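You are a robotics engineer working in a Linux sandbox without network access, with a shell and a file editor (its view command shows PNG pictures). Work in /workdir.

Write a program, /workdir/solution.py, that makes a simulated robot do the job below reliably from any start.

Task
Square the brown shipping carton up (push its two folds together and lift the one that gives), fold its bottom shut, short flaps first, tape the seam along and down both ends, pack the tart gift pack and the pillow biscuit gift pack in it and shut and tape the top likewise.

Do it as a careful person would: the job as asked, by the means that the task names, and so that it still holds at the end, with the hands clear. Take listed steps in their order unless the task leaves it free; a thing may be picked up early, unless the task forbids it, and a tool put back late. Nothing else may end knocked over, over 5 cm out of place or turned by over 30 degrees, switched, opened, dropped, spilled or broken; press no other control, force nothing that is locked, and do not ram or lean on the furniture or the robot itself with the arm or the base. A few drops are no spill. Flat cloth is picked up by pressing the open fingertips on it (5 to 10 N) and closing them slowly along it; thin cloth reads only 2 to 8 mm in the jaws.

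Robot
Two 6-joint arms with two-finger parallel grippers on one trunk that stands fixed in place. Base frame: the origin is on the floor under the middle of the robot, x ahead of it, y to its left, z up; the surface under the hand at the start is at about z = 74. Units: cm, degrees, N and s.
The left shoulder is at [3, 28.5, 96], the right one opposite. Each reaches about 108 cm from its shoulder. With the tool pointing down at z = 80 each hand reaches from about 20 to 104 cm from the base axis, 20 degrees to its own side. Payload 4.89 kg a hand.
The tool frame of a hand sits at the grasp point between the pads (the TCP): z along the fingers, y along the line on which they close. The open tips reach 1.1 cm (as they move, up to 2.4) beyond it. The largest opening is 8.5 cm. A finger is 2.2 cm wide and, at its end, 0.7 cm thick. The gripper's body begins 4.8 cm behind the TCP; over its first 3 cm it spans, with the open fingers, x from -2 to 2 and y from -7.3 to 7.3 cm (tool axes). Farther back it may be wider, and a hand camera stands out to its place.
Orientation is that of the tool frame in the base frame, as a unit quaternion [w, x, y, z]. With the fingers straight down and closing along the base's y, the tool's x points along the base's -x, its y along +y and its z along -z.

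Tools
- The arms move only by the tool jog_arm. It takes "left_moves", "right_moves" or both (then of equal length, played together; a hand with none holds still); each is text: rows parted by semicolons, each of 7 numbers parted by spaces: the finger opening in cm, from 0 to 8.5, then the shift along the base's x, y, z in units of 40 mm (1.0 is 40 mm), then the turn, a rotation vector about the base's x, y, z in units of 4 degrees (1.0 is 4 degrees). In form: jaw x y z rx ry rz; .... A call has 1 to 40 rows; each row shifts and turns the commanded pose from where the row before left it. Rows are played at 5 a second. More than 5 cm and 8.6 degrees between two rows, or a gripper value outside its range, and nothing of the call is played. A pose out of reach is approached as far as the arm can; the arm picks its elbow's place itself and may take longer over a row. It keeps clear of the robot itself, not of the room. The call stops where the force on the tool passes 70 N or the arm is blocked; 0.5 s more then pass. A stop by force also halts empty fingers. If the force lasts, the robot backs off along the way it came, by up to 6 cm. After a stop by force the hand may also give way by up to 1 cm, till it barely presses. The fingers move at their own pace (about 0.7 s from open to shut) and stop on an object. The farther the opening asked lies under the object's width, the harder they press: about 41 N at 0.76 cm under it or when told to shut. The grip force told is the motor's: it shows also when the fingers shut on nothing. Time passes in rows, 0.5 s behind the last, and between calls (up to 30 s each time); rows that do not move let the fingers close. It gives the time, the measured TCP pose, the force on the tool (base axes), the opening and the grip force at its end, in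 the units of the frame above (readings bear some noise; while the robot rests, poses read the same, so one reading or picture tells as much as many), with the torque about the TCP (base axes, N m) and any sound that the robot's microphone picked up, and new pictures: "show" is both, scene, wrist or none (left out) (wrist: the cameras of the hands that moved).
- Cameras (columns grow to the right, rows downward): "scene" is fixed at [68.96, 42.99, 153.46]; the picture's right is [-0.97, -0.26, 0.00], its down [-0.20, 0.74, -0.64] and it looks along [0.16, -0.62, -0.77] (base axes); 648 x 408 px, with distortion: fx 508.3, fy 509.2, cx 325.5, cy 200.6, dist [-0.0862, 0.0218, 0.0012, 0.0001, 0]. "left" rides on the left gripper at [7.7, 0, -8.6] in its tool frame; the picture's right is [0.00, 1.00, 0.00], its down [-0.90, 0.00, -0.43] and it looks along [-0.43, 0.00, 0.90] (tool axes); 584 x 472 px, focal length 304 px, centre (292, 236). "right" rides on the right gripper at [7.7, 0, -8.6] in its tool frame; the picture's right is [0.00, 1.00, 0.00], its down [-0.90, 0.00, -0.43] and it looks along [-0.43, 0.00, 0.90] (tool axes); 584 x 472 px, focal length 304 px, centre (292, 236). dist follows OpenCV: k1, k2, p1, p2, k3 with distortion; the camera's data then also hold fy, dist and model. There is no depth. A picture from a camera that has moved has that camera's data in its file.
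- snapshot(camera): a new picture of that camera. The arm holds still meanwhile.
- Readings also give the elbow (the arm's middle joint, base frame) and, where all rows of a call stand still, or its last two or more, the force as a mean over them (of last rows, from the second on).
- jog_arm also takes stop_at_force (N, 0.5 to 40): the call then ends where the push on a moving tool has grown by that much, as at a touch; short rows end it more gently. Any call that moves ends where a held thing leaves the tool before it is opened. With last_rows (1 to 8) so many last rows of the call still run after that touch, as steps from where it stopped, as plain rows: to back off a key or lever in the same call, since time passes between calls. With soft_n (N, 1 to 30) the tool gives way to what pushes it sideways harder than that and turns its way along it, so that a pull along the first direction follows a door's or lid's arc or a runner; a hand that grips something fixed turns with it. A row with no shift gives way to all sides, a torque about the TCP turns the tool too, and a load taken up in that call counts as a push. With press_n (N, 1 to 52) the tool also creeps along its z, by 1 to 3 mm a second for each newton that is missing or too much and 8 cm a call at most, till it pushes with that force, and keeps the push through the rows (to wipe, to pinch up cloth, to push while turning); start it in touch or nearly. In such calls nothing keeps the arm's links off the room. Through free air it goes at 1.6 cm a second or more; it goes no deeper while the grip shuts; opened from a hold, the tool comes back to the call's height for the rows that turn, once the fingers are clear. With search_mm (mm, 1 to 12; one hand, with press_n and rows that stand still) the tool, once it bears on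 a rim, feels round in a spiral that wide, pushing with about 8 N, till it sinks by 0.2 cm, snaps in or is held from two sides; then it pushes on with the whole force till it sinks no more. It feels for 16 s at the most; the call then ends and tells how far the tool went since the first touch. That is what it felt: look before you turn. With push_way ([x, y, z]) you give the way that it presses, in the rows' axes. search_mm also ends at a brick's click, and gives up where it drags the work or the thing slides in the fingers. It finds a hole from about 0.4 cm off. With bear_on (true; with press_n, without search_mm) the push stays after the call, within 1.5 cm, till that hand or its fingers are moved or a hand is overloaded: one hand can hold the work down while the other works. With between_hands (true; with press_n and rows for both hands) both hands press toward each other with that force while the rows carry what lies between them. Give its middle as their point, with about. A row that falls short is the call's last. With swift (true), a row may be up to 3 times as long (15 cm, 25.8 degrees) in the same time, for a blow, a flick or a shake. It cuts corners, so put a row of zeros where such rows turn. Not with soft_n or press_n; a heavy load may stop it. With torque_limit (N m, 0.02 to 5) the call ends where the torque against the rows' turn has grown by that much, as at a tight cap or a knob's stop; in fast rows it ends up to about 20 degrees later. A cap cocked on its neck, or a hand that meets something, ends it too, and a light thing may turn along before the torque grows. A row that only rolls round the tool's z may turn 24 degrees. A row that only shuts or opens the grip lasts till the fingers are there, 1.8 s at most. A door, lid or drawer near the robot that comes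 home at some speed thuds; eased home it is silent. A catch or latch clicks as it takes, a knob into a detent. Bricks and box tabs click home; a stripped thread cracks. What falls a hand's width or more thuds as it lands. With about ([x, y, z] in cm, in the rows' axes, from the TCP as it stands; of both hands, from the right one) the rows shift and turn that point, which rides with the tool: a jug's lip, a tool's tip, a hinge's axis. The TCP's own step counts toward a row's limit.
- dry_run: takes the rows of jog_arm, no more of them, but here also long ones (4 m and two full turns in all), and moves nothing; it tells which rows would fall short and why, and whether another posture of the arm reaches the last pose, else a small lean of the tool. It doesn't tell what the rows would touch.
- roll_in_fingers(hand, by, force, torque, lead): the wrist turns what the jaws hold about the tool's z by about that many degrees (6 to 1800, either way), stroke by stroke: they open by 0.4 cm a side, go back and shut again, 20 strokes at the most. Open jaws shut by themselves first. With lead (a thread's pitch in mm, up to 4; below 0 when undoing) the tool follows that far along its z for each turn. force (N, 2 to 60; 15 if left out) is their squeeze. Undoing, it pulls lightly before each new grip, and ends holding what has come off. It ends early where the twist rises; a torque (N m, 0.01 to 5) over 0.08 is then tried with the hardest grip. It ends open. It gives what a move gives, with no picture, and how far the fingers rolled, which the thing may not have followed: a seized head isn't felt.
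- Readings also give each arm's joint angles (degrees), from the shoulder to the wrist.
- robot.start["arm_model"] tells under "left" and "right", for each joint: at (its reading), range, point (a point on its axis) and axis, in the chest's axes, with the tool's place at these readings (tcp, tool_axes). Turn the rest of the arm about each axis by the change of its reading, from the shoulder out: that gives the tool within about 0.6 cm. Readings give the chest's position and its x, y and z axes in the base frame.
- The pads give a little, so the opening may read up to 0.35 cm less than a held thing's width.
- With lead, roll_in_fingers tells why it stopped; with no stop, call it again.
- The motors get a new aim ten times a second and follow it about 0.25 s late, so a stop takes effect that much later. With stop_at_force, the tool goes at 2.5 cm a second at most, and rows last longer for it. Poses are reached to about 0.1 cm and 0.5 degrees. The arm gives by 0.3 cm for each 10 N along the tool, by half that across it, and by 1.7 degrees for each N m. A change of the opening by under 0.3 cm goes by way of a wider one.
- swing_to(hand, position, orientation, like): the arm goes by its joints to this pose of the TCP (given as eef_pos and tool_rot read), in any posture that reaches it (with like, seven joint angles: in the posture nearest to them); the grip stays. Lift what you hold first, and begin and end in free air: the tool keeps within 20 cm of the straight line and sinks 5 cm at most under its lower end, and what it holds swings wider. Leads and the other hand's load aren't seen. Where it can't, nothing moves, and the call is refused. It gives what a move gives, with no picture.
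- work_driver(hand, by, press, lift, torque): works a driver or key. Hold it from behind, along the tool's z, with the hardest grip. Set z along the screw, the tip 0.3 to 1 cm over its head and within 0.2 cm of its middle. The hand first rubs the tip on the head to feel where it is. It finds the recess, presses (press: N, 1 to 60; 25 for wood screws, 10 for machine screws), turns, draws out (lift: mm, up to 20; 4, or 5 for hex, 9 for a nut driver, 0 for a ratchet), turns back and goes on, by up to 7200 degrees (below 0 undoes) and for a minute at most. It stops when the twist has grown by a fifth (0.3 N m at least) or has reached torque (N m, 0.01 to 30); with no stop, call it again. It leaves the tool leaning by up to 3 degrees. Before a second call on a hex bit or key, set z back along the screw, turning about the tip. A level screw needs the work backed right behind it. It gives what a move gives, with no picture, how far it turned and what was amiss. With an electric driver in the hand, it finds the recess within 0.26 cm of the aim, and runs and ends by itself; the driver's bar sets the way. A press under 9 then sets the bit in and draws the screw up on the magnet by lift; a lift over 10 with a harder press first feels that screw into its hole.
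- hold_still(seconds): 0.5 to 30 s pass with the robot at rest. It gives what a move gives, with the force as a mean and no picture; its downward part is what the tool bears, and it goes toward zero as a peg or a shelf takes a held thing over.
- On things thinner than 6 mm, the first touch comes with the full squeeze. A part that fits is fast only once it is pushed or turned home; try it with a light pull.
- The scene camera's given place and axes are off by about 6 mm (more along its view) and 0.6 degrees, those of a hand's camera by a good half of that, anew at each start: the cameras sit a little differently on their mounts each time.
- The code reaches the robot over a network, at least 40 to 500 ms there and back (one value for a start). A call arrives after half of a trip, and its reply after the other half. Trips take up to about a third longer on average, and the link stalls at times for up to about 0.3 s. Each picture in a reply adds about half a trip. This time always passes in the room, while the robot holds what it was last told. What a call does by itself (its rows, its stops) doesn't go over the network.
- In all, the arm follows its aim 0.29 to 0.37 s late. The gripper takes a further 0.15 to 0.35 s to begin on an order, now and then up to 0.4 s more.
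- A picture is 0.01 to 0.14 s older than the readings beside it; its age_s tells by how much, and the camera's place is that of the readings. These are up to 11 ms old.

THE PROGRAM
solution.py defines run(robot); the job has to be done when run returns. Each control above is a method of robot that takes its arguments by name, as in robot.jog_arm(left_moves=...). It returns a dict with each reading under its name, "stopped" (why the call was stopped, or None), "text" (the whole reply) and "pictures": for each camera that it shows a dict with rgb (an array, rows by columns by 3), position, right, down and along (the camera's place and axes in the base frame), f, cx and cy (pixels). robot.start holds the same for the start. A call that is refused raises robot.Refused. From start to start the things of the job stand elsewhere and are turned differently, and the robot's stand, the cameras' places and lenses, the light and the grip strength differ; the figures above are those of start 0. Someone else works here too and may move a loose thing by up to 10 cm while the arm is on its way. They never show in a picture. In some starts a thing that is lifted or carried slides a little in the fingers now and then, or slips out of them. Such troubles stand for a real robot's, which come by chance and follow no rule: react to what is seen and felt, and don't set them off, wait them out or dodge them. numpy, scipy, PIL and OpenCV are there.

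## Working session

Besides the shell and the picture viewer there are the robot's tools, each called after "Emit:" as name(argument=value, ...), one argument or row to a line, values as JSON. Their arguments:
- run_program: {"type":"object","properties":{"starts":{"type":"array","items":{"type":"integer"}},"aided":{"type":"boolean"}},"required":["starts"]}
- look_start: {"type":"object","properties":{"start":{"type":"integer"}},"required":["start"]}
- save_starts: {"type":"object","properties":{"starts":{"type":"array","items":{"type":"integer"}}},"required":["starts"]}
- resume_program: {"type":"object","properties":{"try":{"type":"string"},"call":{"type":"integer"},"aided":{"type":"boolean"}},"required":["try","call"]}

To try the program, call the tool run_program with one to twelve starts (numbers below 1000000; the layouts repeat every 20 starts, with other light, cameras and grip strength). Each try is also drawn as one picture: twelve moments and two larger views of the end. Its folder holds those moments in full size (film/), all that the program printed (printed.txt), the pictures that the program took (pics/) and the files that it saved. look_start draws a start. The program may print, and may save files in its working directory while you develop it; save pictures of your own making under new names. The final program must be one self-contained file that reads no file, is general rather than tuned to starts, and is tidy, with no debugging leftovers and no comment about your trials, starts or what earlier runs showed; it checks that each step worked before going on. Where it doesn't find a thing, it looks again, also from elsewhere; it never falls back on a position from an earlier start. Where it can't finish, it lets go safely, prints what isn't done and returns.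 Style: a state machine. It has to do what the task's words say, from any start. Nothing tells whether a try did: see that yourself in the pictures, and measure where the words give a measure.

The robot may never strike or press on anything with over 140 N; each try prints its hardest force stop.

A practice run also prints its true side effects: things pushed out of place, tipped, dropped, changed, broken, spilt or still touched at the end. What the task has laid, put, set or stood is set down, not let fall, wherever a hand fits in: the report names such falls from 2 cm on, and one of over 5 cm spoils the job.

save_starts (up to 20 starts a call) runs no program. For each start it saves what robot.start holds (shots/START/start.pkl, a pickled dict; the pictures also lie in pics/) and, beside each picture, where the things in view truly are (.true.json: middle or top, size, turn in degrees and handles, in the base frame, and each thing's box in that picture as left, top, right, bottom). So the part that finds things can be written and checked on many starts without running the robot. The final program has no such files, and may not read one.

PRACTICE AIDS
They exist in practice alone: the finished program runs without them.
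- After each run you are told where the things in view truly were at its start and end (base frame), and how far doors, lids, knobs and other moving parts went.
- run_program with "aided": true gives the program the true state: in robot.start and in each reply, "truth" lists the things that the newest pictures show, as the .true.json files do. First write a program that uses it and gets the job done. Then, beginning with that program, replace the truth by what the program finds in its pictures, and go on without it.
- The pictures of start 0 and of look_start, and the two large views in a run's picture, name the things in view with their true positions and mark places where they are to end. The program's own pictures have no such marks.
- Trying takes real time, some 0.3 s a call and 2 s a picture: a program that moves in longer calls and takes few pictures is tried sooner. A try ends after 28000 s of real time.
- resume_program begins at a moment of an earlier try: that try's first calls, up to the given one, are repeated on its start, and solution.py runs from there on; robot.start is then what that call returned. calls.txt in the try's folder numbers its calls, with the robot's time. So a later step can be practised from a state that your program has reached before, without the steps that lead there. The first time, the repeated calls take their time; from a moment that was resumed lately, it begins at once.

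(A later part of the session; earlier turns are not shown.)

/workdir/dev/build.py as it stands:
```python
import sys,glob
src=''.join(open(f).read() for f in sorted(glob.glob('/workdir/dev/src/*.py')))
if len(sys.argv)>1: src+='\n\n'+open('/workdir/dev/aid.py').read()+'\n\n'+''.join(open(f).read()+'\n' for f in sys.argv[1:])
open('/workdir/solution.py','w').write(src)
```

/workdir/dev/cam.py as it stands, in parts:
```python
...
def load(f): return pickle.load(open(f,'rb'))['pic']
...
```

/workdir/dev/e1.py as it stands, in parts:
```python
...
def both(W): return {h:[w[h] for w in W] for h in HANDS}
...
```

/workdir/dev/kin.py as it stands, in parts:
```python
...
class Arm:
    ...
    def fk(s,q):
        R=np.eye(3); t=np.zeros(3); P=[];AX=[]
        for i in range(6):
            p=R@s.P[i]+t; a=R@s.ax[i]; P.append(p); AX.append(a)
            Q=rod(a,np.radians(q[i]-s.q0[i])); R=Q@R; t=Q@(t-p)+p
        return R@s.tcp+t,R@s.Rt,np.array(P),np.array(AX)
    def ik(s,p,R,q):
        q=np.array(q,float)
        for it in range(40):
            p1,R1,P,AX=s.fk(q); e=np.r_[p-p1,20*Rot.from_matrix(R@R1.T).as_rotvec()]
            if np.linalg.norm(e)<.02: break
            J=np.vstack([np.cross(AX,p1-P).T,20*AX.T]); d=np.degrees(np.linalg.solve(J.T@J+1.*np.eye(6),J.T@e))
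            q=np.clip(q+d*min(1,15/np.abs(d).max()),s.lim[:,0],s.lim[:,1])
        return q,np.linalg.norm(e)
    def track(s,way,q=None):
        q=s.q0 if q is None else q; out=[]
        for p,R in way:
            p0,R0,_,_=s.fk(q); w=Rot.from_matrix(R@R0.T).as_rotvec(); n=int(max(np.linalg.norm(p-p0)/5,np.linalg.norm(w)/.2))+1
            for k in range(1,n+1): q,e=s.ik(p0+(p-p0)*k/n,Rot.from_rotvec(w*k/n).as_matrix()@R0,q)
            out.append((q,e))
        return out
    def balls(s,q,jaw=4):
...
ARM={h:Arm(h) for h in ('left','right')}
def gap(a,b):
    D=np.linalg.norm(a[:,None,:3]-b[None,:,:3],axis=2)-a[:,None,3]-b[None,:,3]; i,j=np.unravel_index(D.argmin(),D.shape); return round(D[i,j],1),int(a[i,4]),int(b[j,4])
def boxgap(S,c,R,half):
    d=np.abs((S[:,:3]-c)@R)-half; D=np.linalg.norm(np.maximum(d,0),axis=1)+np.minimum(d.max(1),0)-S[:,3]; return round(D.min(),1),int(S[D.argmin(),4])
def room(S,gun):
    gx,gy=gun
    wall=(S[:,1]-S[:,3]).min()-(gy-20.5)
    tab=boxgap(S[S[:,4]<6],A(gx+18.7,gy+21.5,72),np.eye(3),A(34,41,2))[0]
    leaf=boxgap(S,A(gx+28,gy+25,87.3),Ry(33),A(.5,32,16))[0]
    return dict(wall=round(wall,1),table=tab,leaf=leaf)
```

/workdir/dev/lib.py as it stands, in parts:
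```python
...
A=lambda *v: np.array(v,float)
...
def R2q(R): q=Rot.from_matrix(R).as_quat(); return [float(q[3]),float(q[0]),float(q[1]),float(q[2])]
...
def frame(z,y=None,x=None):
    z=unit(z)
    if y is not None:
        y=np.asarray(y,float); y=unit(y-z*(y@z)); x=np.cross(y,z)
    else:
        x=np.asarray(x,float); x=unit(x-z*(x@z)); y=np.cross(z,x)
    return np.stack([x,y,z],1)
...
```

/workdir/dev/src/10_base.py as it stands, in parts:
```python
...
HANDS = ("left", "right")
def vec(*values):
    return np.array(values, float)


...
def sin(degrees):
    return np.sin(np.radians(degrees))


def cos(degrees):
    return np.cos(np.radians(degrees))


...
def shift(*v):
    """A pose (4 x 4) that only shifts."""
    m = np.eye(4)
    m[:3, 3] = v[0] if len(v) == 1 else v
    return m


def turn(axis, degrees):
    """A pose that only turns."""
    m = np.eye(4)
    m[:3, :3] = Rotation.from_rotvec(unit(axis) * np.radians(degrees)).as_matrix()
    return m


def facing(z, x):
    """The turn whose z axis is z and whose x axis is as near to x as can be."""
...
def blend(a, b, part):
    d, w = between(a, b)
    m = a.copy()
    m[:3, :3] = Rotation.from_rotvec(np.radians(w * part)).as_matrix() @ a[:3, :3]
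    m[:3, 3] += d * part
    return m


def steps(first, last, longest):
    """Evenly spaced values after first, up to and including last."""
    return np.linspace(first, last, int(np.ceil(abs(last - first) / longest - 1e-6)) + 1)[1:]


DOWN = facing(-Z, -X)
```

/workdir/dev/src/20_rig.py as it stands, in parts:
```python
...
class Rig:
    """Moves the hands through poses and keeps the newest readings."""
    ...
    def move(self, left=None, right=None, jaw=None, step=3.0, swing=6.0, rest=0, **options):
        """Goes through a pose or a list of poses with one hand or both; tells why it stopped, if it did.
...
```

View /workdir/runs/009_start10/film.png

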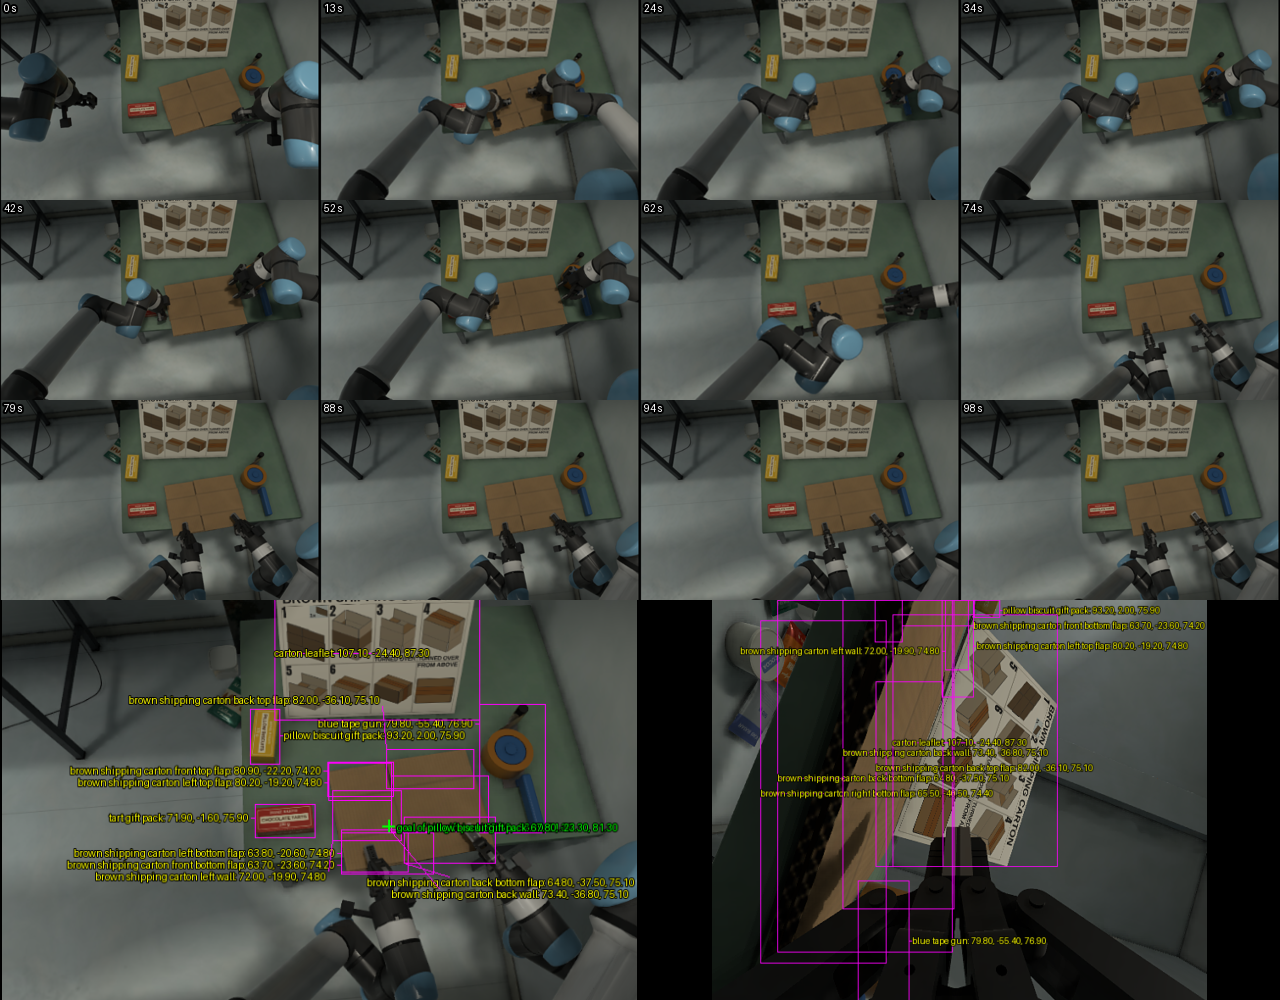

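View /workdir/start0/pics/000_scene.png

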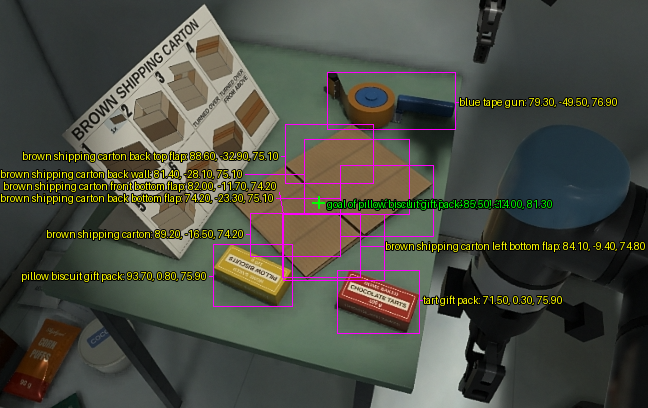

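```bash
cd /workdir && cat dev/lib.py; python3 dev/layouts.py; python3 -c "
import pickle,numpy as np
M=pickle.load(open('shots/0/start.pkl','rb'))['arm_model']
for h in M: 
    print(h)
    for k,v in M[h].items(): print(' ',k,v)
"
```

```text
import numpy as np, json, pickle, os
from scipy.spatial.transform import Rotation as Rot
np.set_printoptions(precision=2, suppress=True, linewidth=160)
A=lambda *v: np.array(v,float)
def unit(v): v=np.asarray(v,float); return v/np.linalg.norm(v)
def q2R(q): return Rot.from_quat([q[1],q[2],q[3],q[0]]).as_matrix()
def R2q(R): q=Rot.from_matrix(R).as_quat(); return [float(q[3]),float(q[0]),float(q[1]),float(q[2])]
def rot(ax,deg): return Rot.from_rotvec(unit(ax)*np.radians(deg)).as_matrix()
def Rz(d): return rot([0,0,1],d)
def Rx(d): return rot([1,0,0],d)
def Ry(d): return rot([0,1,0],d)
def frame(z,y=None,x=None):
    z=unit(z)
    if y is not None:
        y=np.asarray(y,float); y=unit(y-z*(y@z)); x=np.cross(y,z)
    else:
        x=np.asarray(x,float); x=unit(x-z*(x@z)); y=np.cross(z,x)
    return np.stack([x,y,z],1)
DOWN=frame([0,0,-1],[0,1,0])
class Bot:
    def __init__(s,robot):
        s.r=robot; s.last=robot.start; s.n=0; s.truth={}
        s.jaw={h:float(np.clip(robot.start[h+'_gripper_width'],0,8.5)) for h in ('left','right')}
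        for h in s.jaw:
            if robot.start[h+'_grip_force']>5: s.jaw[h]=0.
        s._take(robot.start)
    def _take(s,r):
        if 'left_eef_pos' in r: s.last=r
        for t in r.get('truth') or []: s.truth[t['name'].replace('brown shipping carton','C')]=t
        return r
    def pos(s,h): return np.array(s.last[h+'_eef_pos'],float)
    def R(s,h): return q2R(s.last[h+'_tool_rot'])
    def F(s,h): return np.array(s.last[h+'_wrist_force'],float)
    def rows(s,h,way,n_each):
        p,R,j=s.pos(h),s.R(h),s.jaw[h]; out=[]
        for (p2,R2,j2),n in zip(way,n_each):
            p2=p if p2 is None else np.asarray(p2,float); R2=R if R2 is None else R2; j2=j if j2 is None else j2
            d=(p2-p)/n/4; w=np.degrees(Rot.from_matrix(R2@R.T).as_rotvec())/n/4
            out+=[[j2,*d,*w]]*n; p,R,j=p2,R2,j2
        return out
    def count(s,h,way,step,turn):
        p,R=s.pos(h),s.R(h); ns=[]
        for p2,R2,_ in way:
            p2=p if p2 is None else np.asarray(p2,float); R2=R if R2 is None else R2
            ns.append(max(1,int(np.ceil(np.linalg.norm(p2-p)/step-1e-6)),int(np.ceil(np.degrees(Rot.from_matrix(R2@R.T).magnitude())/turn-1e-6)))); p,R=p2,R2
        return ns
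    def go(s,left=None,right=None,step=3.,turn=7.,hold=0,tag='',quiet=False,**kw):
        ways={}
        for h,w in (('left',left),('right',right)):
            if w is None: continue
            if isinstance(w,tuple): w=[w]
            ways[h]=[tuple(x)+(None,)*(3-len(x)) for x in w]
        m=max(len(w) for w in ways.values())
        for w in ways.values(): w+=[(None,None,None)]*(m-len(w))
        ns=np.max([s.count(h,w,step,turn) for h,w in ways.items()],0)
        rows={h:s.rows(h,w,ns) for h,w in ways.items()}
        for h in rows: rows[h]=rows[h]+[[rows[h][-1][0],0,0,0,0,0,0]]*hold
        N=len(next(iter(rows.values())))
        for i in range(0,N,40):
            a={h+'_moves':';'.join(' '.join('%.4f'%v for v in r) for r in rr[i:i+40]) for h,rr in rows.items()}
            k=dict(kw)
            if i+40<N: k.pop('show',None)
            r=s._take(s.r.jog_arm(**a,**k))
            for h in rows: s.jaw[h]=rows[h][min(N,i+40)-1][0]
            if r['stopped']: break
        if not quiet: s.log(tag,list(rows))
        return r
    def log(s,tag,hs=('left','right')):
        r=s.last
        print('[%s] t=%.1f'%(tag,r['t']),'STOP '+str(r['stopped']) if r['stopped'] else '',*['%s p%s F%s T%s w%.2f'%(h[0].upper(),s.pos(h),np.round(s.F(h),1),np.array(r[h+'_torque']),r[h+'_gripper_width']) for h in hs], s.extra(r))
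    def extra(s,r):
        known=('t:','left_','right_','chest','picture','stopped','left joints','right joints','stops so far','hardest press')
        return ' | '.join(l for l in r['text'].split('\n') if l and not l.startswith(known))[:400]
    def snap(s,cam,name=None):
        r=s._take(s.r.snapshot(camera=cam)); p=r['pictures'][cam]
        if name:
            from PIL import Image
            Image.fromarray(np.asarray(p['rgb']).astype('uint8')).save(name+'.png')
            pickle.dump(dict(pic=p,truth=r.get('truth'),last={k:v for k,v in s.last.items() if k!='pictures'}),open(name+'.pkl','wb'))
        return p
    def state(s,cam='scene',name=None):
        s.truth={}; s.snap(cam,name)
        c=s.truth.get('C')
        print('   STATE',{k:c[k] for k in c if k not in('name','box','size')} if c else None,{k[2:].replace(' flap','').replace('bottom','bot'):t['now'] for k,t in s.truth.items() if 'now' in t})
0 [ 64. -50.] flat [21.3 27.2] -124.0 ['x 1..14 y 46..53', 'x 23..36 y 46..54'] 
1 [ 59. -44.] flat [24.6 25.8] -87.0 ['x 9..22 y 48..59', 'x 25..38 y 49..61'] 
2 [ 49. -54.] flat [16.5 28.1] -90.0 ['x 4..16 y 51..57', 'x 24..33 y 47..61'] (array([50.9, 28.1]), -90.0, [42.0, 19.3, 26.5])
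3 [ 64. -44.] flat [15.8 26.6] -76.0 ['x 5..18 y 46..54', 'x 23..36 y 50..56'] 
4 [ 64. -44.] flat [14.  27.9] -92.0 ['x 10..23 y 53..60', 'x 27..40 y 47..53'] 
5 [ 64. -54.] flat [18.1 29.7] -1.0 ['x 2..11 y 47..60', 'x 20..30 y 46..60'] 
6 [ 54. -40.] flat [17.3 26.3] -111.0 ['x 2..13 y 47..60', 'x 26..38 y 46..60'] 
7 [ 54. -44.] flat [13.8 27.6] -84.0 ['x 10..18 y 47..60', 'x 28..41 y 46..53'] (array([45.5, 21.3]), -98.0, [42.0, 19.3, 26.5])
8 [ 49. -44.] flat [18.  26.9] -80.0 ['x 4..16 y 50..56', 'x 21..35 y 47..58'] (array([49.5, 26.9]), -97.0, [42.0, 19.3, 26.5])
9 [ 64. -50.] flat [19.1 28.8] -81.0 ['x 5..18 y 54..60', 'x 27..38 y 49..62'] 
10 [ 64. -54.] flat [10.6 26.1] -78.0 ['x 5..11 y 47..59', 'x 23..36 y 53..60'] 
11 [ 49. -40.] flat [14.2 26.7] -71.0 ['x 7..14 y 48..61', 'x 30..39 y 47..60'] (array([50.6, 21.3]), -79.0, [42.0, 19.3, 26.5])
12 [ 59. -40.] flat [25.3 26.3] -69.0 ['x -0..11 y 45..58', 'x 26..39 y 51..58'] 
13 [ 59. -50.] flat [14.1 26.1] -84.0 ['x 5..19 y 49..62', 'x 30..44 y 49..59'] 
14 [ 64. -44.] flat [ 9.6 26.1] -94.0 ['x 3..17 y 49..58', 'x 22..34 y 48..61'] 
15 [ 54. -40.] flat [ 9.5 31.2] -87.0 ['x 10..24 y 51..60', 'x 26..39 y 44..54'] 
16 [ 64. -44.] flat [10.2 26.9] -96.0 ['x 2..9 y 48..60', 'x 22..36 y 51..60'] 
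17 [ 59. -50.] flat [17.3 25.7] -77.0 ['x 2..16 y 48..58', 'x 24..32 y 46..59'] 
18 [ 54. -44.] flat [18.1 28. ] -92.0 ['x 1..14 y 47..59', 'x 28..38 y 46..60'] 
19 [ 59. -44.] flat [17.3 29.2] -91.0 ['x 7..21 y 51..59', 'x 26..39 y 52..58'] 
left
  at [12.4, 14.11, 0.0, 95.23, 109.34, 89.97, 12.39]
  range [[-170.0, 170.0], [-95.0, 112.0], [0.0, 0.0], [2.0, 164.0], [-66.0, 273.0], [-170.0, 170.0], [-175.0, 175.0]]
  point [[6.0, 42.0, 0.0], [3.04, 28.52, 0.0], [3.04, 28.52, 0.0], [15.97, 39.09, 41.22], [52.09, 31.15, 28.24], [49.37, 18.75, 28.24], [59.13, 16.59, 18.24]]
  axis [[0.0, 0.0, -1.0], [0.2147, 0.9767, 0.0], [0.0, 0.0, 0.0], [0.2147, 0.9767, 0.0], [-0.2147, -0.9767, 0.0], [0.9767, -0.2147, 0.0], [0.0001, 0.0005, 1.0]]
  slides [False, False, False, False, False, False, False]
  tcp [59.13, 16.59, 4.03]
  tool_axes [[-1.0, 0.0002, 0.0001], [0.0002, 1.0, -0.0005], [-0.0001, -0.0005, -1.0]]
right
  at [-6.72, 9.94, 0.0, 91.83, 101.78, 90.01, -6.71]
  range [[-170.0, 170.0], [-95.0, 112.0], [0.0, 0.0], [2.0, 164.0], [-66.0, 273.0], [-170.0, 170.0], [-175.0, 175.0]]
  point [[6.0, -42.0, 0.0], [7.62, -28.3, 0.0], [7.62, -28.3, 0.0], [13.37, -42.16, 41.86], [51.48, -46.66, 33.86], [52.97, -34.04, 33.86], [62.9, -35.21, 23.86]]
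  axis [[0.0, 0.0, 1.0], [0.117, 0.9931, 0.0], [0.0, 0.0, 0.0], [0.117, 0.9931, 0.0], [-0.117, -0.9931, 0.0], [-0.9931, 0.117, -0.0001], [0.0001, -0.0002, -1.0]]
  slides [False, False, False, False, False, False, False]
  tcp [62.9, -35.22, 9.66]
  tool_axes [[-1.0, 0.0002, -0.0001], [0.0002, 1.0, -0.0002], [0.0001, -0.0002, -1.0]]
```

```bash
cd /workdir && cat > dev/fake.py <<'EOF'
"""offline kinematic stand-in: reach, joint limits, gaps to wall/table/leaflet/other arm"""
import sys,glob; sys.path.insert(0,'/workdir/dev')
import kin
from kin import ARM,gap,boxgap,room
import numpy as np
from lib import R2q,Rot
def load(*files):
    G={}
    for f in sorted(glob.glob('/workdir/dev/src/*.py'))+['/workdir/dev/aid.py']+list(files): exec(compile(open(f).read(),f,'exec'),G)
    return G
STANDS=[(64,-54.5),(64,-44.5),(49,-39.5),(49,-54.5),(59,-39.5)]
class Fake:
    class Refused(Exception): pass
    def __init__(s,stand,q=None):
        s.x0,s.y0=stand; s.q=q or {h:ARM[h].q0.copy() for h in ARM}; s.jaw={h:8.5 for h in ARM}; s.aim={h:ARM[h].fk(s.q[h])[:2] for h in ARM}; s.reset(); s.start=s.read(); s.boxes={}; s.rows=0
    def reset(s): s.w={}
    def low(s,k,v,extra=''):
        if k not in s.w or v<s.w[k][0]: s.w[k]=(v,extra)
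    def read(s):
        r=dict(stopped=None,text='',t=0.)
        for h in ARM:
            p,R,_,_=ARM[h].fk(s.q[h]); r.update({h+'_eef_pos':p,h+'_tool_rot':R2q(R),h+'_gripper_width':s.jaw[h],h+'_wrist_force':[0,0,0],h+'_torque':[0,0,0],h+'_grip_force':0})
        return r
    def jog_arm(s,left_moves=None,right_moves=None,**k):
        M={h:[np.array(l.split(),float) for l in m.split(';')] for h,m in(('left',left_moves),('right',right_moves)) if m}
        for i in range(len(next(iter(M.values())))):
            s.rows+=1
            for h in M:
                v=M[h][i]; p,R=s.aim[h]; s.aim[h]=(p+4*v[1:4],Rot.from_rotvec(np.radians(4*v[4:])).as_matrix()@R); s.jaw[h]=v[0]
                q,e=ARM[h].ik(*s.aim[h],s.q[h]); H=h[0].upper(); s.low(H+'jump',-np.abs(q-s.q[h]).max()); s.q[h]=q
                s.low(H+'err',-e); m=np.minimum(q-ARM[h].lim[:,0],ARM[h].lim[:,1]-q); m[2]=min(m[2]+10,99); s.low(H+'lim',m.min(),'j%d'%(m.argmin()+1)); s.low(H+'elbow',q[2]); s.low(H+'sing',abs(q[4]))
            if i%2==0 or i==len(M[h])-1: s.check()
        return s.read()
    def check(s):
        B={h:ARM[h].balls(s.q[h],s.jaw[h]) for h in ARM}; g=gap(B['left'],B['right']); s.low('arms',g[0],'%d/%d'%g[1:])
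        for h in ARM:
            for k,v in room(B[h],(s.x0+15.3,s.y0)).items(): s.low(h[0].upper()+k,v)
            for k,(c,R,half,parts) in s.boxes.items():
                v,n=boxgap(B[h][np.isin(B[h][:,4],parts)],c,R,half); s.low(h[0].upper()+k,v,'p%d'%n)
    def hold_still(s,**k): return s.read()
    def report(s,tag,always=False):
        lim=dict(jump=-25,err=-.15,lim=8,elbow=22,sing=15,wall=2.5,table=2,leaf=2.5)
        bad=['%s %.1f%s'%(k,v,e and '('+e+')') for k,(v,e) in s.w.items() if always or v<lim.get(k[1:],2 if k=='arms' else 1)]
        if bad: print('  ',(s.x0,s.y0),tag,', '.join(bad))
        s.reset(); return bad
EOF
cat > dev/t1.py <<'EOF'
from fake import *
G=load('/workdir/dev/e1.py'); globals().update({k:v for k,v in G.items() if not k.startswith('__')})
def grips(K,a,slant,cam):
    d=vec(cos(a),sin(a),0); n=vec(-sin(a),cos(a),0)
    return {h:K@shift(s*(10*X-.175*n)+10.85*Z+1.5*d)@facing(-Z*cos(slant)-d*sin(slant),cam*d) for h,s in zip(HANDS,(-1,1))}
def lying(O,x,y,a):  # front wall centre at x,y
    m=shift(O+[x,y,.35])@facing(-X,-Y); return m@shift(7*vec(cos(a),sin(a),0))
for slant in (15,25,35,45):
  for cam in (-1,1):
    print('slant',slant,'cam',cam)
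    for st in STANDS[:3]:
        f=Fake(st); g=Rig(f); O=vec(*st,74)
        K=lying(O,6,32,47); P=grips(K,47,slant,cam)
        g.move(**{h:shift(0,0,5)@P[h]@shift(0,0,-8) for h in HANDS},jaw=4); f.report('go')
        g.move(**P,jaw=0); f.report('grip')
        K1=shift(O+[6,32,13])@facing(-X,-Y)
        g.move(**both([grips(blend(K,K1,t),47+43*t,slant,cam) for t in steps(0,1,.2)]))
        g.move(**both([grips(K1,a,slant,cam) for a in (105,120,135,120,105,90)])); f.report('over')
        K2=shift(O+[7,31,12.25])@facing(Z,-Y)
        g.move(**both([grips(shift(0,0,4*sin(180*t))@blend(K1,K2,t),90,slant,cam) for t in steps(0,1,.1)])); f.report('stand')
EOF
cd dev && python3 t1.py
```

```text
slant 15 cam -1
   (64, -54.5) go Rerr -10.1, Rlim 0.0(j4), Rwall -0.2
   (64, -54.5) grip Rerr -8.0, Rlim 0.0(j4)
   (64, -54.5) over Rerr -2.8, Rlim 0.0(j4)
   (64, -54.5) stand Lerr -23.3, Lelbow 2.0
   (64, -44.5) go Rerr -11.7, Rlim 0.0(j4)
   (64, -44.5) grip Rerr -8.7, Rlim 0.0(j4)
   (64, -44.5) over Rerr -1.8, Rlim 0.0(j4)
   (49, -39.5) go Llim 6.6(j5), Rjump -56.1, Rerr -46.6, Rlim 0.0(j4), Rtable 0.3
   (49, -39.5) grip Rjump -25.1, Rerr -47.0, Rlim 0.0(j2), Rtable 0.3
   (49, -39.5) over Rjump -40.6, Rerr -48.8, Rlim 0.0(j2), Rtable 1.2
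slant 15 cam 1
   (64, -54.5) go Rerr -10.1, Rlim 0.0(j4), Rwall -0.2
   (64, -54.5) grip Rerr -8.0, Rlim 0.0(j4)
   (64, -54.5) over Lerr -20.3, Llim 0.0(j6), Rerr -16.9, Rlim 0.0(j4)
   (64, -54.5) stand Lerr -19.0, Llim 0.0(j6), Lelbow 2.0, Rerr -3.5, Rlim 0.0(j6)
   (64, -44.5) go Rerr -11.7, Rlim 0.0(j4)
   (64, -44.5) grip Rerr -8.7, Rlim 0.0(j4)
   (64, -44.5) over Lerr -19.6, Llim 0.0(j6), Rerr -15.7, Rlim 0.0(j4)
   (64, -44.5) stand Lerr -11.8, Llim 0.0(j6), Rerr -0.5, Rlim 0.0(j6)
   (49, -39.5) go Lerr -0.4, Llim 0.0(j6), Rjump -53.2, Rerr -47.8, Rlim 0.0(j4), Rtable 0.5
   (49, -39.5) grip Llim 3.5(j6), Rerr -47.1, Rlim 0.0(j2), Rtable 1.2
   (49, -39.5) over Lerr -20.3, Llim 0.0(j6), Rjump -40.4, Rerr -48.8, Rlim 0.0(j2), Rtable 1.1
   (49, -39.5) stand Lerr -13.3, Llim 0.0(j6), Rlim 4.2(j6)
slant 25 cam -1
   (64, -54.5) go Rwall 2.2
   (64, -54.5) stand Ljump -110.0, Lerr -60.4, Llim 0.0(j2), Lelbow 2.0, Ltable -2.2
   (64, -44.5) go Rerr -0.5, Rlim 0.0(j4)
   (64, -44.5) grip Rlim 0.6(j4)
   (64, -44.5) stand Lerr -13.8, Lelbow 2.0
   (49, -39.5) go Rjump -52.6, Rerr -32.1, Rlim 0.0(j4), Rwall -19.9
   (49, -39.5) grip Rjump -47.7, Rerr -41.7, Rlim 0.0(j2), Rwall -0.9, Rtable 0.2
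   (49, -39.5) over Rjump -43.0, Rerr -44.7, Rlim 0.0(j2), Rtable 0.8
slant 25 cam 1
   (64, -54.5) go Lerr -5.1, Llim 0.0(j6), Rwall 2.2
   (64, -54.5) grip Lerr -4.0, Llim 0.0(j6)
   (64, -54.5) over Lerr -21.0, Llim 0.0(j6), Rerr -15.6, Rlim 0.0(j6)
   (64, -54.5) stand Lerr -30.6, Llim 0.0(j6), Lelbow 2.0, Rerr -3.5, Rlim 0.0(j6), Ltable -1.7
   (64, -44.5) go Lerr -1.9, Llim 0.0(j6), Rerr -0.5, Rlim 0.0(j4)
   (64, -44.5) grip Lerr -0.9, Llim 0.0(j6), Rlim 0.6(j4)
   (64, -44.5) over Lerr -20.0, Llim 0.0(j6), Rerr -13.3, Rlim 0.0(j6)
   (64, -44.5) stand Lerr -12.6, Llim 0.0(j6), Lelbow 2.0, Rerr -0.6, Rlim 0.0(j6)
   (49, -39.5) go Lerr -10.6, Llim 0.0(j6), Rjump -52.5, Rerr -46.1, Rlim 0.0(j4), Rwall -16.6, Rtable 0.2
   (49, -39.5) grip Lerr -8.7, Llim 0.0(j6), Rjump -36.4, Rerr -41.7, Rlim 0.0(j2), Rwall 0.4, Rtable 0.2
   (49, -39.5) over Lerr -20.8, Llim 0.0(j6), Rjump -42.9, Rerr -44.7, Rlim 0.0(j2), Rtable 0.8
   (49, -39.5) stand Lerr -13.7, Llim 0.0(j6), Rlim 3.1(j6)
slant 35 cam -1
   (64, -54.5) stand Ljump -107.0, Lerr -59.0, Llim 0.0(j2), Lelbow 2.0, Ltable -3.7
   (64, -44.5) stand Ljump -106.9, Lerr -55.4, Llim 0.0(j2), Lelbow 2.0, Ltable -5.6
   (49, -39.5) go Rjump -116.9, Rerr -27.0, Rlim 0.0(j2), Rwall -21.5, Rtable 0.7
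   (49, -39.5) grip Rjump -39.1, Rerr -33.2, Rlim 0.0(j2), Rwall -11.3, Rtable 0.2
   (49, -39.5) over Rerr -8.9, Rlim 0.0(j4)
slant 35 cam 1
   (64, -54.5) go Lerr -12.2, Llim 0.0(j6), Rerr -3.2, Rlim 0.0(j6)
   (64, -54.5) grip Lerr -11.1, Llim 0.0(j6), Rerr -1.1, Rlim 0.0(j6)
   (64, -54.5) over Lerr -21.2, Llim 0.0(j6), Rerr -13.4, Rlim 0.0(j6)
   (64, -54.5) stand Lerr -43.1, Llim 0.0(j6), Lelbow 2.0, Rerr -3.5, Rlim 0.0(j6), Ltable -5.9
   (64, -44.5) go Lerr -8.9, Llim 0.0(j6)
   (64, -44.5) grip Lerr -7.8, Llim 0.0(j6)
   (64, -44.5) over Lerr -19.8, Llim 0.0(j6), Rerr -10.0, Rlim 0.0(j6)
   (64, -44.5) stand Ljump -51.9, Lerr -48.1, Llim 0.0(j6), Lelbow 2.0, Rerr -0.8, Rlim 0.0(j6), Ltable 0.3
   (49, -39.5) go Lerr -16.7, Llim 0.0(j6), Rjump -66.8, Rerr -38.8, Rlim 0.0(j4), Rwall -17.9, Rtable 0.3
   (49, -39.5) grip Lerr -15.2, Llim 0.0(j6), Rjump -32.1, Rerr -33.2, Rlim 0.0(j2), Rwall -11.4, Rtable 0.2
   (49, -39.5) over Lerr -20.5, Llim 0.0(j6), Rerr -8.9, Rlim 0.0(j4)
   (49, -39.5) stand Lerr -13.9, Llim 0.0(j6), Rlim 2.0(j6)
slant 45 cam -1
   (64, -54.5) stand Ljump -86.4, Lerr -58.3, Llim 0.0(j2), Lelbow 2.0, Ltable -3.7
   (64, -44.5) stand Ljump -69.2, Lerr -53.8, Llim 0.0(j2), Lelbow 2.0, Relbow 8.5, Ltable -5.4
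   (49, -39.5) go Rjump -59.5, Rerr -11.1
   (49, -39.5) grip Rjump -162.0, Rerr -10.6, Rlim 0.0(j4), Rwall -13.9
   (49, -39.5) over Rlim 6.3(j4)
slant 45 cam 1
   (64, -54.5) go Lerr -16.6, Llim 0.0(j6), Rerr -8.1, Rlim 0.0(j6)
   (64, -54.5) grip Lerr -15.8, Llim 0.0(j6), Rerr -6.2, Rlim 0.0(j6)
   (64, -54.5) over Lerr -20.7, Llim 0.0(j6), Rerr -10.4, Rlim 0.0(j6)
   (64, -54.5) stand Ljump -63.9, Lerr -54.4, Llim 0.0(j6), Lelbow 2.0, Rerr -3.5, Rlim 0.0(j6), Ltable -4.1
   (64, -44.5) go Lerr -13.8, Llim 0.0(j6), Rlim 1.0(j6)
   (64, -44.5) grip Lerr -12.9, Llim 0.0(j6), Rlim 4.8(j6)
   (64, -44.5) over Lerr -19.0, Llim 0.0(j6), Rerr -6.0, Rlim 0.0(j6)
   (64, -44.5) stand Ljump -71.1, Lerr -52.6, Llim 0.0(j6), Lelbow 2.0, Rerr -0.9, Rlim 0.0(j6), Relbow 8.4, Ltable -6.0
   (49, -39.5) go Lerr -19.7, Llim 0.0(j6), Rjump -59.6, Rerr -13.7, Rlim 0.0(j6)
   (49, -39.5) grip Lerr -18.7, Llim 0.0(j6), Rjump -165.8, Rerr -11.1, Rlim 0.0(j4), Rwall -13.7
   (49, -39.5) over Lerr -19.5, Llim 0.0(j6), Rlim 6.2(j4)
   (49, -39.5) stand Lerr -14.1, Llim 0.0(j6), Rlim 0.8(j6)
```

```bash
cd /workdir/dev && cat > map.py <<'EOF'
from fake import *
from lib import unit,frame,A
def ok(h,p,lx,ly,st=(49,-39.5)):
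    a=np.hypot(lx,ly); R=Rot.from_rotvec(np.radians(np.array([-ly,lx,0.]))).as_matrix()@frame([0,0,-1],[0,1,0])
    arm=ARM[h]; lim=arm.lim.copy(); arm.lim[5]=[-999,999]
    q0=arm.track([(A(62,-5 if h=='left' else -21,100),frame([0,0,-1],[0,1,0]))])[-1][0]
    q,e=arm.track([(np.array(p,float),R)],q0)[-1]; arm.lim[:]=lim
    if e>.2: return ' ' 
    if q[2]<20: return 'e'
    if min(q[3]+66,273-q[3])<5: return 'j'
    if abs(q[4])<18 or abs(q[4])>162: return 's'
    B=arm.balls(q); r=room(B[B[:,4]<5],(st[0]+15.3,st[1]))
    if r['wall']<2: return 'w'
    if r['table']<2: return 't'
    if r['leaf']<2: return 'l'
    return '#'
L=range(90,-91,-15)
for h,P in(('left',[(73,-11,85),(73,-21,92),(73,-21,102),(63,-21,80),(83,-21,92)]),('right',[(73,-31,85),(73,-21,92),(73,-21,102),(63,-21,80),(83,-21,92)])):
    print(h,'(up: body away, left: body to +y; 15deg cells)'); print('     '+''.join('%-28s'%(p,) for p in P))
    for lx in range(60,-91,-15):
        print('%4d '%lx+' |'.join(''.join((ok(h,p,lx,ly) if np.hypot(lx,ly)<100 else ' ')+('.' if ly==0 else ' ') for ly in L) for p in P))
EOF
python3 map.py
```

```text
left (up: body away, left: body to +y; 15deg cells)
     (73, -11, 85)               (73, -21, 92)               (73, -21, 102)              (63, -21, 80)               (83, -21, 92)               
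  60              .             |             .             |             .             |             .             |             .            
  45     e        .             |             .             |             .             |  s # # e    .             |             .            
  30   s # # #    .             |s s # e      .             |s s #        .             |s s # # # #  .             |             .            
  15   s # # # # e.             |  s # # #    .             |e s # #      .             |s s # # # # #.             |  e          .            
   0 s # # # # # #.#            |t # # # # #  .             |# # # # #    .             |t t # # # # #.#            |  # # #      .            
 -15 t # # # # # #.# #          |t # # # # # #.             |# # # # # # e.             |t t # # # # #.# #          |  # # # #    .            
 -30 t t # # # # #.# # #        |t # # # # # #.#            |# # # # # # #.e            |t t t # # # #.# # e        |  # # # # # e.            
 -45   t t # # # #.# # # s      |  # # # # # #.# #          |  # # # # # #.# e          |  t t # # # #.# # #        |  # # # # # #.            
 -60   t t t # # #.# # s        |  t # # # # #.# # s        |  # # # # # #.# # e        |  t t t t # #.# # s        |  t # # # # #.e           
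 -75     t t t t #.t t s        |    t # # # #.# #          |    # # # # #.# #          |    t t t t t.t s          |    t # # # #.            
 -90         t t t.t t          |        t t t.t            |        # # #.#            |        t t t.t            |        t t  .            
right (up: body away, left: body to +y; 15deg cells)
     (73, -31, 85)               (73, -21, 92)               (73, -21, 102)              (63, -21, 80)               (83, -21, 92)               
  60              .             |             .             |             .             |    e # # # #.# # # l w    |             .            
  45       e # # #.# w w w w    |            e.# # # w w    |             .  e # w w    |  # # # # # #.# # # # w    |             .            
  30   # # # # # #.# w w w w w  |      # # # #.# # # w w w  |          # #.# # # w w w  |t # # # # # #.# # # w w w  |             .    e e     
  15 # # # # # # #.# w w w w w  |  # # # # # #.# # # w w w  |    # # # # #.# # # w w w  |t # # # # # #.# # # w w w  |        e # #.# # # w w e 
   0 s # # # # # #.# w w w w w  |# # # # # # #.# # # w w s  |e # # # # # #.# # # w w s  |t # # # # # #.# # # w w s  |    # # # # #.# # # w w s 
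 -15   s # # # # #.# w w w s s  |s # # # # # #.# # # w s s  |s # # # # # #.# # # w s s  |t # # # # # #.# # # # s s  |  s # # # # #.# # # w s s 
 -30   s # # # # #.# w w w s s  |  s # # # # #.# # # # s    |  s # # # # #.# # # # s j  |s s # # # # #.# # # # s s  |    # # # # #.# # # w s s 
 -45   s # # # # #.# w w w s    |    # # # # #.# # # # s    |    # # # # #.# # # # s    |    s # # # #.# # # # s    |    # # # # #.# # # # w   
 -60   t t # # # #.# w w w j    |  s # # # # #.# # # # w    |  s # # # # #.# # # # w    |    s t # # #.# # # t      |  s # # # # #.# # # # w   
 -75     t t t t #.t t w j      |    t # # # #.# # # t      |    # # # # #.# # # #      |    t t t # #.# j          |    t # # # #.# # # t     
 -90         t t t.t j          |        t t t.t t          |        # # #.# #          |        j j  .             |        t t t.t t         
```

```bash
cd /workdir/dev && cat > t1.py <<'EOF'
from fake import *
G=load('/workdir/dev/e1.py'); globals().update({k:v for k,v in G.items() if not k.startswith('__')})
def grips(K,a,slant,cam,along=1.5):
    d=vec(cos(a),sin(a),0); n=vec(-sin(a),cos(a),0)
    return {h:K@shift(s*(10*X-.175*n)+10.85*Z+along*d)@facing(-Z*cos(slant[h])-d*sin(slant[h]),cam[h]*d) for h,s in zip(HANDS,(-1,1))}
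def lying(O,x,y,a):  # front wall centre at x,y
    m=shift(O+[x,y,.35])@facing(-X,-Y); return m@shift(7*vec(cos(a),sin(a),0))
for sl,cam,yaw in (((35,35),(-1,-1),0),((35,35),(-1,-1),-20),((45,35),(-1,-1),-30),((40,40),(-1,-1),-45)):
    slant=dict(zip(HANDS,sl)); cam=dict(zip(HANDS,cam))
    print('slant',sl,'cam',cam,yaw)
    for st in STANDS:
        f=Fake(st); g=Rig(f); O=vec(*st,74); x=max(70,st[0]+5)-st[0] if st[0]>50 else 19
        K=lying(O,x,31,47); P=grips(K,47,slant,cam)
        g.move(**{h:shift(0,0,5)@P[h]@shift(0,0,-8) for h in HANDS},jaw=4); f.report('go')
        g.move(**P,jaw=0); f.report('grip')
        K1=shift(O+[x,31,11])@facing(-X,-Y)
        g.move(**both([grips(blend(K,K1,t),47+43*t,slant,cam) for t in steps(0,1,.2)]))
        g.move(**both([grips(K1,a,slant,cam) for a in (105,120,135,120,105,90)])); f.report('over')
        K2=shift(min(74,st[0]+19),st[1]+32,74+12.25)@turn(Z,yaw)
        g.move(**both([grips(shift(0,0,7*sin(180*t))@blend(K1,K2,t),90,slant,cam) for t in steps(0,1,.1)])); f.report('stand')
print('gun')
GRIP=shift(-20.8,3.1,0)@facing(X-Z,-X-Z)
GRIP2=shift(-20.8,3.1,0)@facing(X-Z,X+Z)
for G_,nm in((GRIP,'cam low'),(GRIP2,'cam high')):
  for yaw in (0,-20,-35):
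    print(nm,yaw)
    for st in STANDS[:4]:
        f=Fake(st); g=Rig(f); O=vec(*st,74); g.move(left=shift(50,30,100)@DOWN)
        G0=shift(O+[29.4,-4.4,2.9])@turn(Z,2)
        g.move(right=[shift(0,0,15)@G0@G_,G0@G_]); f.report('pick')
        B=shift(min(74,st[0]+19),st[1]+32,91.7)@turn(Z,yaw)
        gun=lambda x,z,t: B@shift(x,0,z)@turn(Y,-t)@np.array([[0,1,0,0],[0,0,-1,0],[-1,0,0,0],[0,0,0,1.]])@G_
        g.move(right=[shift(-5,8,25)@G0@G_,gun(5,8,0),gun(14,2,0)]); f.report('carry')
        g.move(right=[gun(11.45,-5,0),gun(11.45,1.1,0)]); f.report('far')
        g.move(right=[gun(0,1.1,0),gun(-11.45,1.1,30),gun(-11.45,-5,55),gun(-14,-5,20)]); f.report('near')
EOF
python3 t1.py
```

```text
slant (35, 35) cam {'left': -1, 'right': -1} 0
   (64, -54.5) stand arms 1.3(3/3)
   (64, -44.5) stand Rerr -8.7, Relbow 2.0, arms -0.0(5/1)
   (49, -39.5) go Rwall 1.8
   (49, -39.5) stand Relbow 17.7
   (49, -54.5) go arms 1.1(4/0)
   (49, -54.5) stand arms 1.5(3/3)
   (59, -39.5) stand Rerr -23.4, Relbow 2.0, arms 0.5(5/3)
slant (35, 35) cam {'left': -1, 'right': -1} -20
   (64, -54.5) stand Relbow 7.4
   (64, -44.5) stand Rerr -31.3, Relbow 2.0, Rtable 0.1
   (49, -39.5) go Rwall 1.8
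   (49, -39.5) stand Rerr -11.0, Relbow 2.0
   (49, -54.5) go arms 1.1(4/0)
   (59, -39.5) stand Rjump -86.1, Rerr -57.6, Rlim 0.0(j2), Relbow 2.0, Rtable -5.8
slant (45, 35) cam {'left': -1, 'right': -1} -30
   (64, -54.5) stand Rerr -7.9, Relbow 2.0
   (64, -44.5) stand Rjump -103.1, Rerr -56.7, Rlim 0.0(j2), Relbow 2.0, Rtable -5.8
   (49, -39.5) go Rwall 1.8
   (49, -39.5) stand Rerr -15.1, Relbow 2.0
   (59, -39.5) stand Rjump -107.1, Rerr -58.2, Rlim 0.0(j2), Relbow 2.0, Rtable -5.9
slant (40, 40) cam {'left': -1, 'right': -1} -45
   (64, -54.5) stand Rjump -103.1, Rerr -53.5, Rlim 0.0(j2), Relbow 2.0, Rtable -5.9
   (64, -44.5) stand Rjump -98.8, Rerr -54.2, Rlim 0.0(j2), Relbow 2.0, Rtable -5.8
   (49, -39.5) stand Rjump -97.6, Rerr -51.5, Rlim 0.0(j2), Relbow 2.0, Rtable -6.4
   (59, -39.5) stand Rjump -106.4, Rerr -55.8, Rlim 0.0(j2), Relbow 2.0, Rtable -6.3
gun
cam low 0
   (64, -54.5) carry Rerr -8.0, Relbow 2.0
   (64, -54.5) far Relbow 14.2
   (64, -44.5) carry Rerr -9.4, Relbow 2.0
   (64, -44.5) far Relbow 11.4
   (49, -39.5) pick Rwall -0.1
   (49, -39.5) carry Rwall 1.7
cam low -20
   (49, -39.5) pick Rwall -0.1
   (49, -39.5) carry Rwall 1.7
cam low -35
   (49, -39.5) pick Rwall -0.1
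   (49, -39.5) carry Rwall 1.7
cam high 0
   (64, -54.5) carry Rerr -29.3, Rlim 0.0(j6), Relbow 2.0
   (64, -54.5) far Rerr -29.4, Rlim 0.0(j6), Relbow 14.5
   (64, -54.5) near Rerr -29.2, Rlim 0.0(j6)
   (64, -44.5) pick Rwall 0.2
   (64, -44.5) carry Rerr -32.8, Rlim 0.0(j6), Relbow 2.0
   (64, -44.5) far Rerr -32.8, Rlim 0.0(j6), Relbow 11.5
   (64, -44.5) near Rerr -32.7, Rlim 0.0(j6)
   (49, -39.5) pick Rwall -1.5
   (49, -39.5) carry Rerr -34.7, Rlim 0.0(j6), Rwall 1.7
   (49, -39.5) far Rerr -34.6, Rlim 0.0(j6)
   (49, -39.5) near Rerr -35.8, Rlim 0.0(j6)
   (49, -54.5) carry Rerr -29.2, Rlim 0.0(j6)
   (49, -54.5) far Rerr -29.1, Rlim 0.0(j6)
   (49, -54.5) near Rerr -28.9, Rlim 0.0(j6)
cam high -20
   (64, -54.5) carry Rerr -37.7, Rlim 0.0(j6)
   (64, -54.5) far Rerr -37.3, Rlim 0.0(j6)
   (64, -54.5) near Rerr -40.4, Rlim 0.0(j6)
   (64, -44.5) pick Rwall 0.2
   (64, -44.5) carry Rerr -41.6, Rlim 0.0(j6)
   (64, -44.5) far Rerr -40.9, Rlim 0.0(j6)
   (64, -44.5) near Rerr -45.0, Rlim 0.0(j6)
   (49, -39.5) pick Rwall -1.5
   (49, -39.5) carry Rerr -43.5, Rlim 0.0(j6), Rwall 1.7
   (49, -39.5) far Rerr -42.6, Rlim 0.0(j6)
   (49, -39.5) near Rerr -47.5, Rlim 0.0(j6)
   (49, -54.5) carry Rerr -37.2, Rlim 0.0(j6)
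   (49, -54.5) far Rerr -36.8, Rlim 0.0(j6)
   (49, -54.5) near Rerr -40.3, Rlim 0.0(j6)
cam high -35
   (64, -54.5) carry Rerr -44.3, Rlim 0.0(j6)
   (64, -54.5) far Rerr -43.3, Rlim 0.0(j6)
   (64, -54.5) near Rerr -48.4, Rlim 0.0(j6)
   (64, -44.5) pick Rwall 0.2
   (64, -44.5) carry Rerr -48.0, Rlim 0.0(j6)
   (64, -44.5) far Rerr -46.8, Rlim 0.0(j6)
   (64, -44.5) near Rerr -51.6, Rlim 0.0(j6)
   (49, -39.5) pick Rwall -1.5
   (49, -39.5) carry Rerr -49.7, Rlim 0.0(j6), Rwall 1.7
   (49, -39.5) far Rerr -48.3, Rlim 0.0(j6)
   (49, -39.5) near Rerr -53.6, Rlim 0.0(j6)
   (49, -54.5) carry Rerr -43.8, Rlim 0.0(j6)
   (49, -54.5) far Rerr -42.8, Rlim 0.0(j6)
   (49, -54.5) near Rerr -48.8, Rlim 0.0(j6)
```

```bash
cd /workdir/dev && cat > t1.py <<'EOF'
from fake import *
G=load('/workdir/dev/e1.py'); globals().update({k:v for k,v in G.items() if not k.startswith('__')})
def grips(K,a,slant,bend=(0,0),along=1.5):
    o={}
    for h,s,sl,b in zip(HANDS,(-1,1),slant,bend):
        o[h]=K@shift(s*10,0,4.65)@turn(Z,a-90)@shift(s*.175,along,0)@turn(Y,b)@shift(0,0,6.2)@facing(-Z*cos(sl)-Y*sin(sl),-Y)
    return o
def lying(O,x,y,a):  # front wall centre at x,y
    m=shift(O+[x,y,.35])@facing(-X,-Y); return m@shift(7*vec(cos(a),sin(a),0))
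for sl,s2,bend,yaw in (((35,35),None,(-20,-20),-10),((40,35),None,(-30,-25),-20),((40,40),(10,-5),(0,0),-20),((40,40),(40,-5),(0,0),-20)):
    print(sl,s2,bend,yaw)
    for st in STANDS:
        f=Fake(st); g=Rig(f); O=vec(*st,74); x=max(69,st[0]+5)-st[0]
        K=lying(O,x,32,47); P=grips(K,47,sl)
        g.move(**{h:shift(0,0,8)@P[h]@shift(0,0,-4) for h in HANDS},jaw=4); f.report('go')
        g.move(**P,jaw=0); f.report('grip')
        K1=shift(O+[x,31,11])@facing(-X,-Y)
        g.move(**both([grips(blend(K,K1,t),47+43*t,sl) for t in steps(0,1,.2)]))
        g.move(**both([grips(K1,a,sl) for a in (105,120,135,120,105,90)])); f.report('over')
        K2=shift(max(66,st[0]+8),st[1]+31,74+12.25)@turn(Z,yaw)
        if s2:
            Km=shift(O+[x-2,31,14])@turn(Y,45)@facing(-X,-Y)
            g.move(**both([grips(blend(K1,Km,t),90,sl) for t in steps(0,1,.2)])); g.move(**grips(Km,90,s2)); f.report('regrip')
            g.move(**both([grips(shift(0,0,3*sin(180*t))@blend(Km,K2,t),90,s2) for t in steps(0,1,.1)])); f.report('stand')
        else: g.move(**both([grips(shift(0,0,5*sin(180*t))@blend(K1,K2,t),90,sl,vec(*bend)*t) for t in steps(0,1,.1)])); f.report('stand')
EOF
python3 t1.py
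```

```text
(35, 35) None (-20, -20) -10
   (64, -54.5) stand arms 1.0(4/3)
   (49, -54.5) stand arms 1.3(4/3)
(40, 35) None (-30, -25) -20
(40, 40) (10, -5) (0, 0) -20
(40, 40) (40, -5) (0, 0) -20
```

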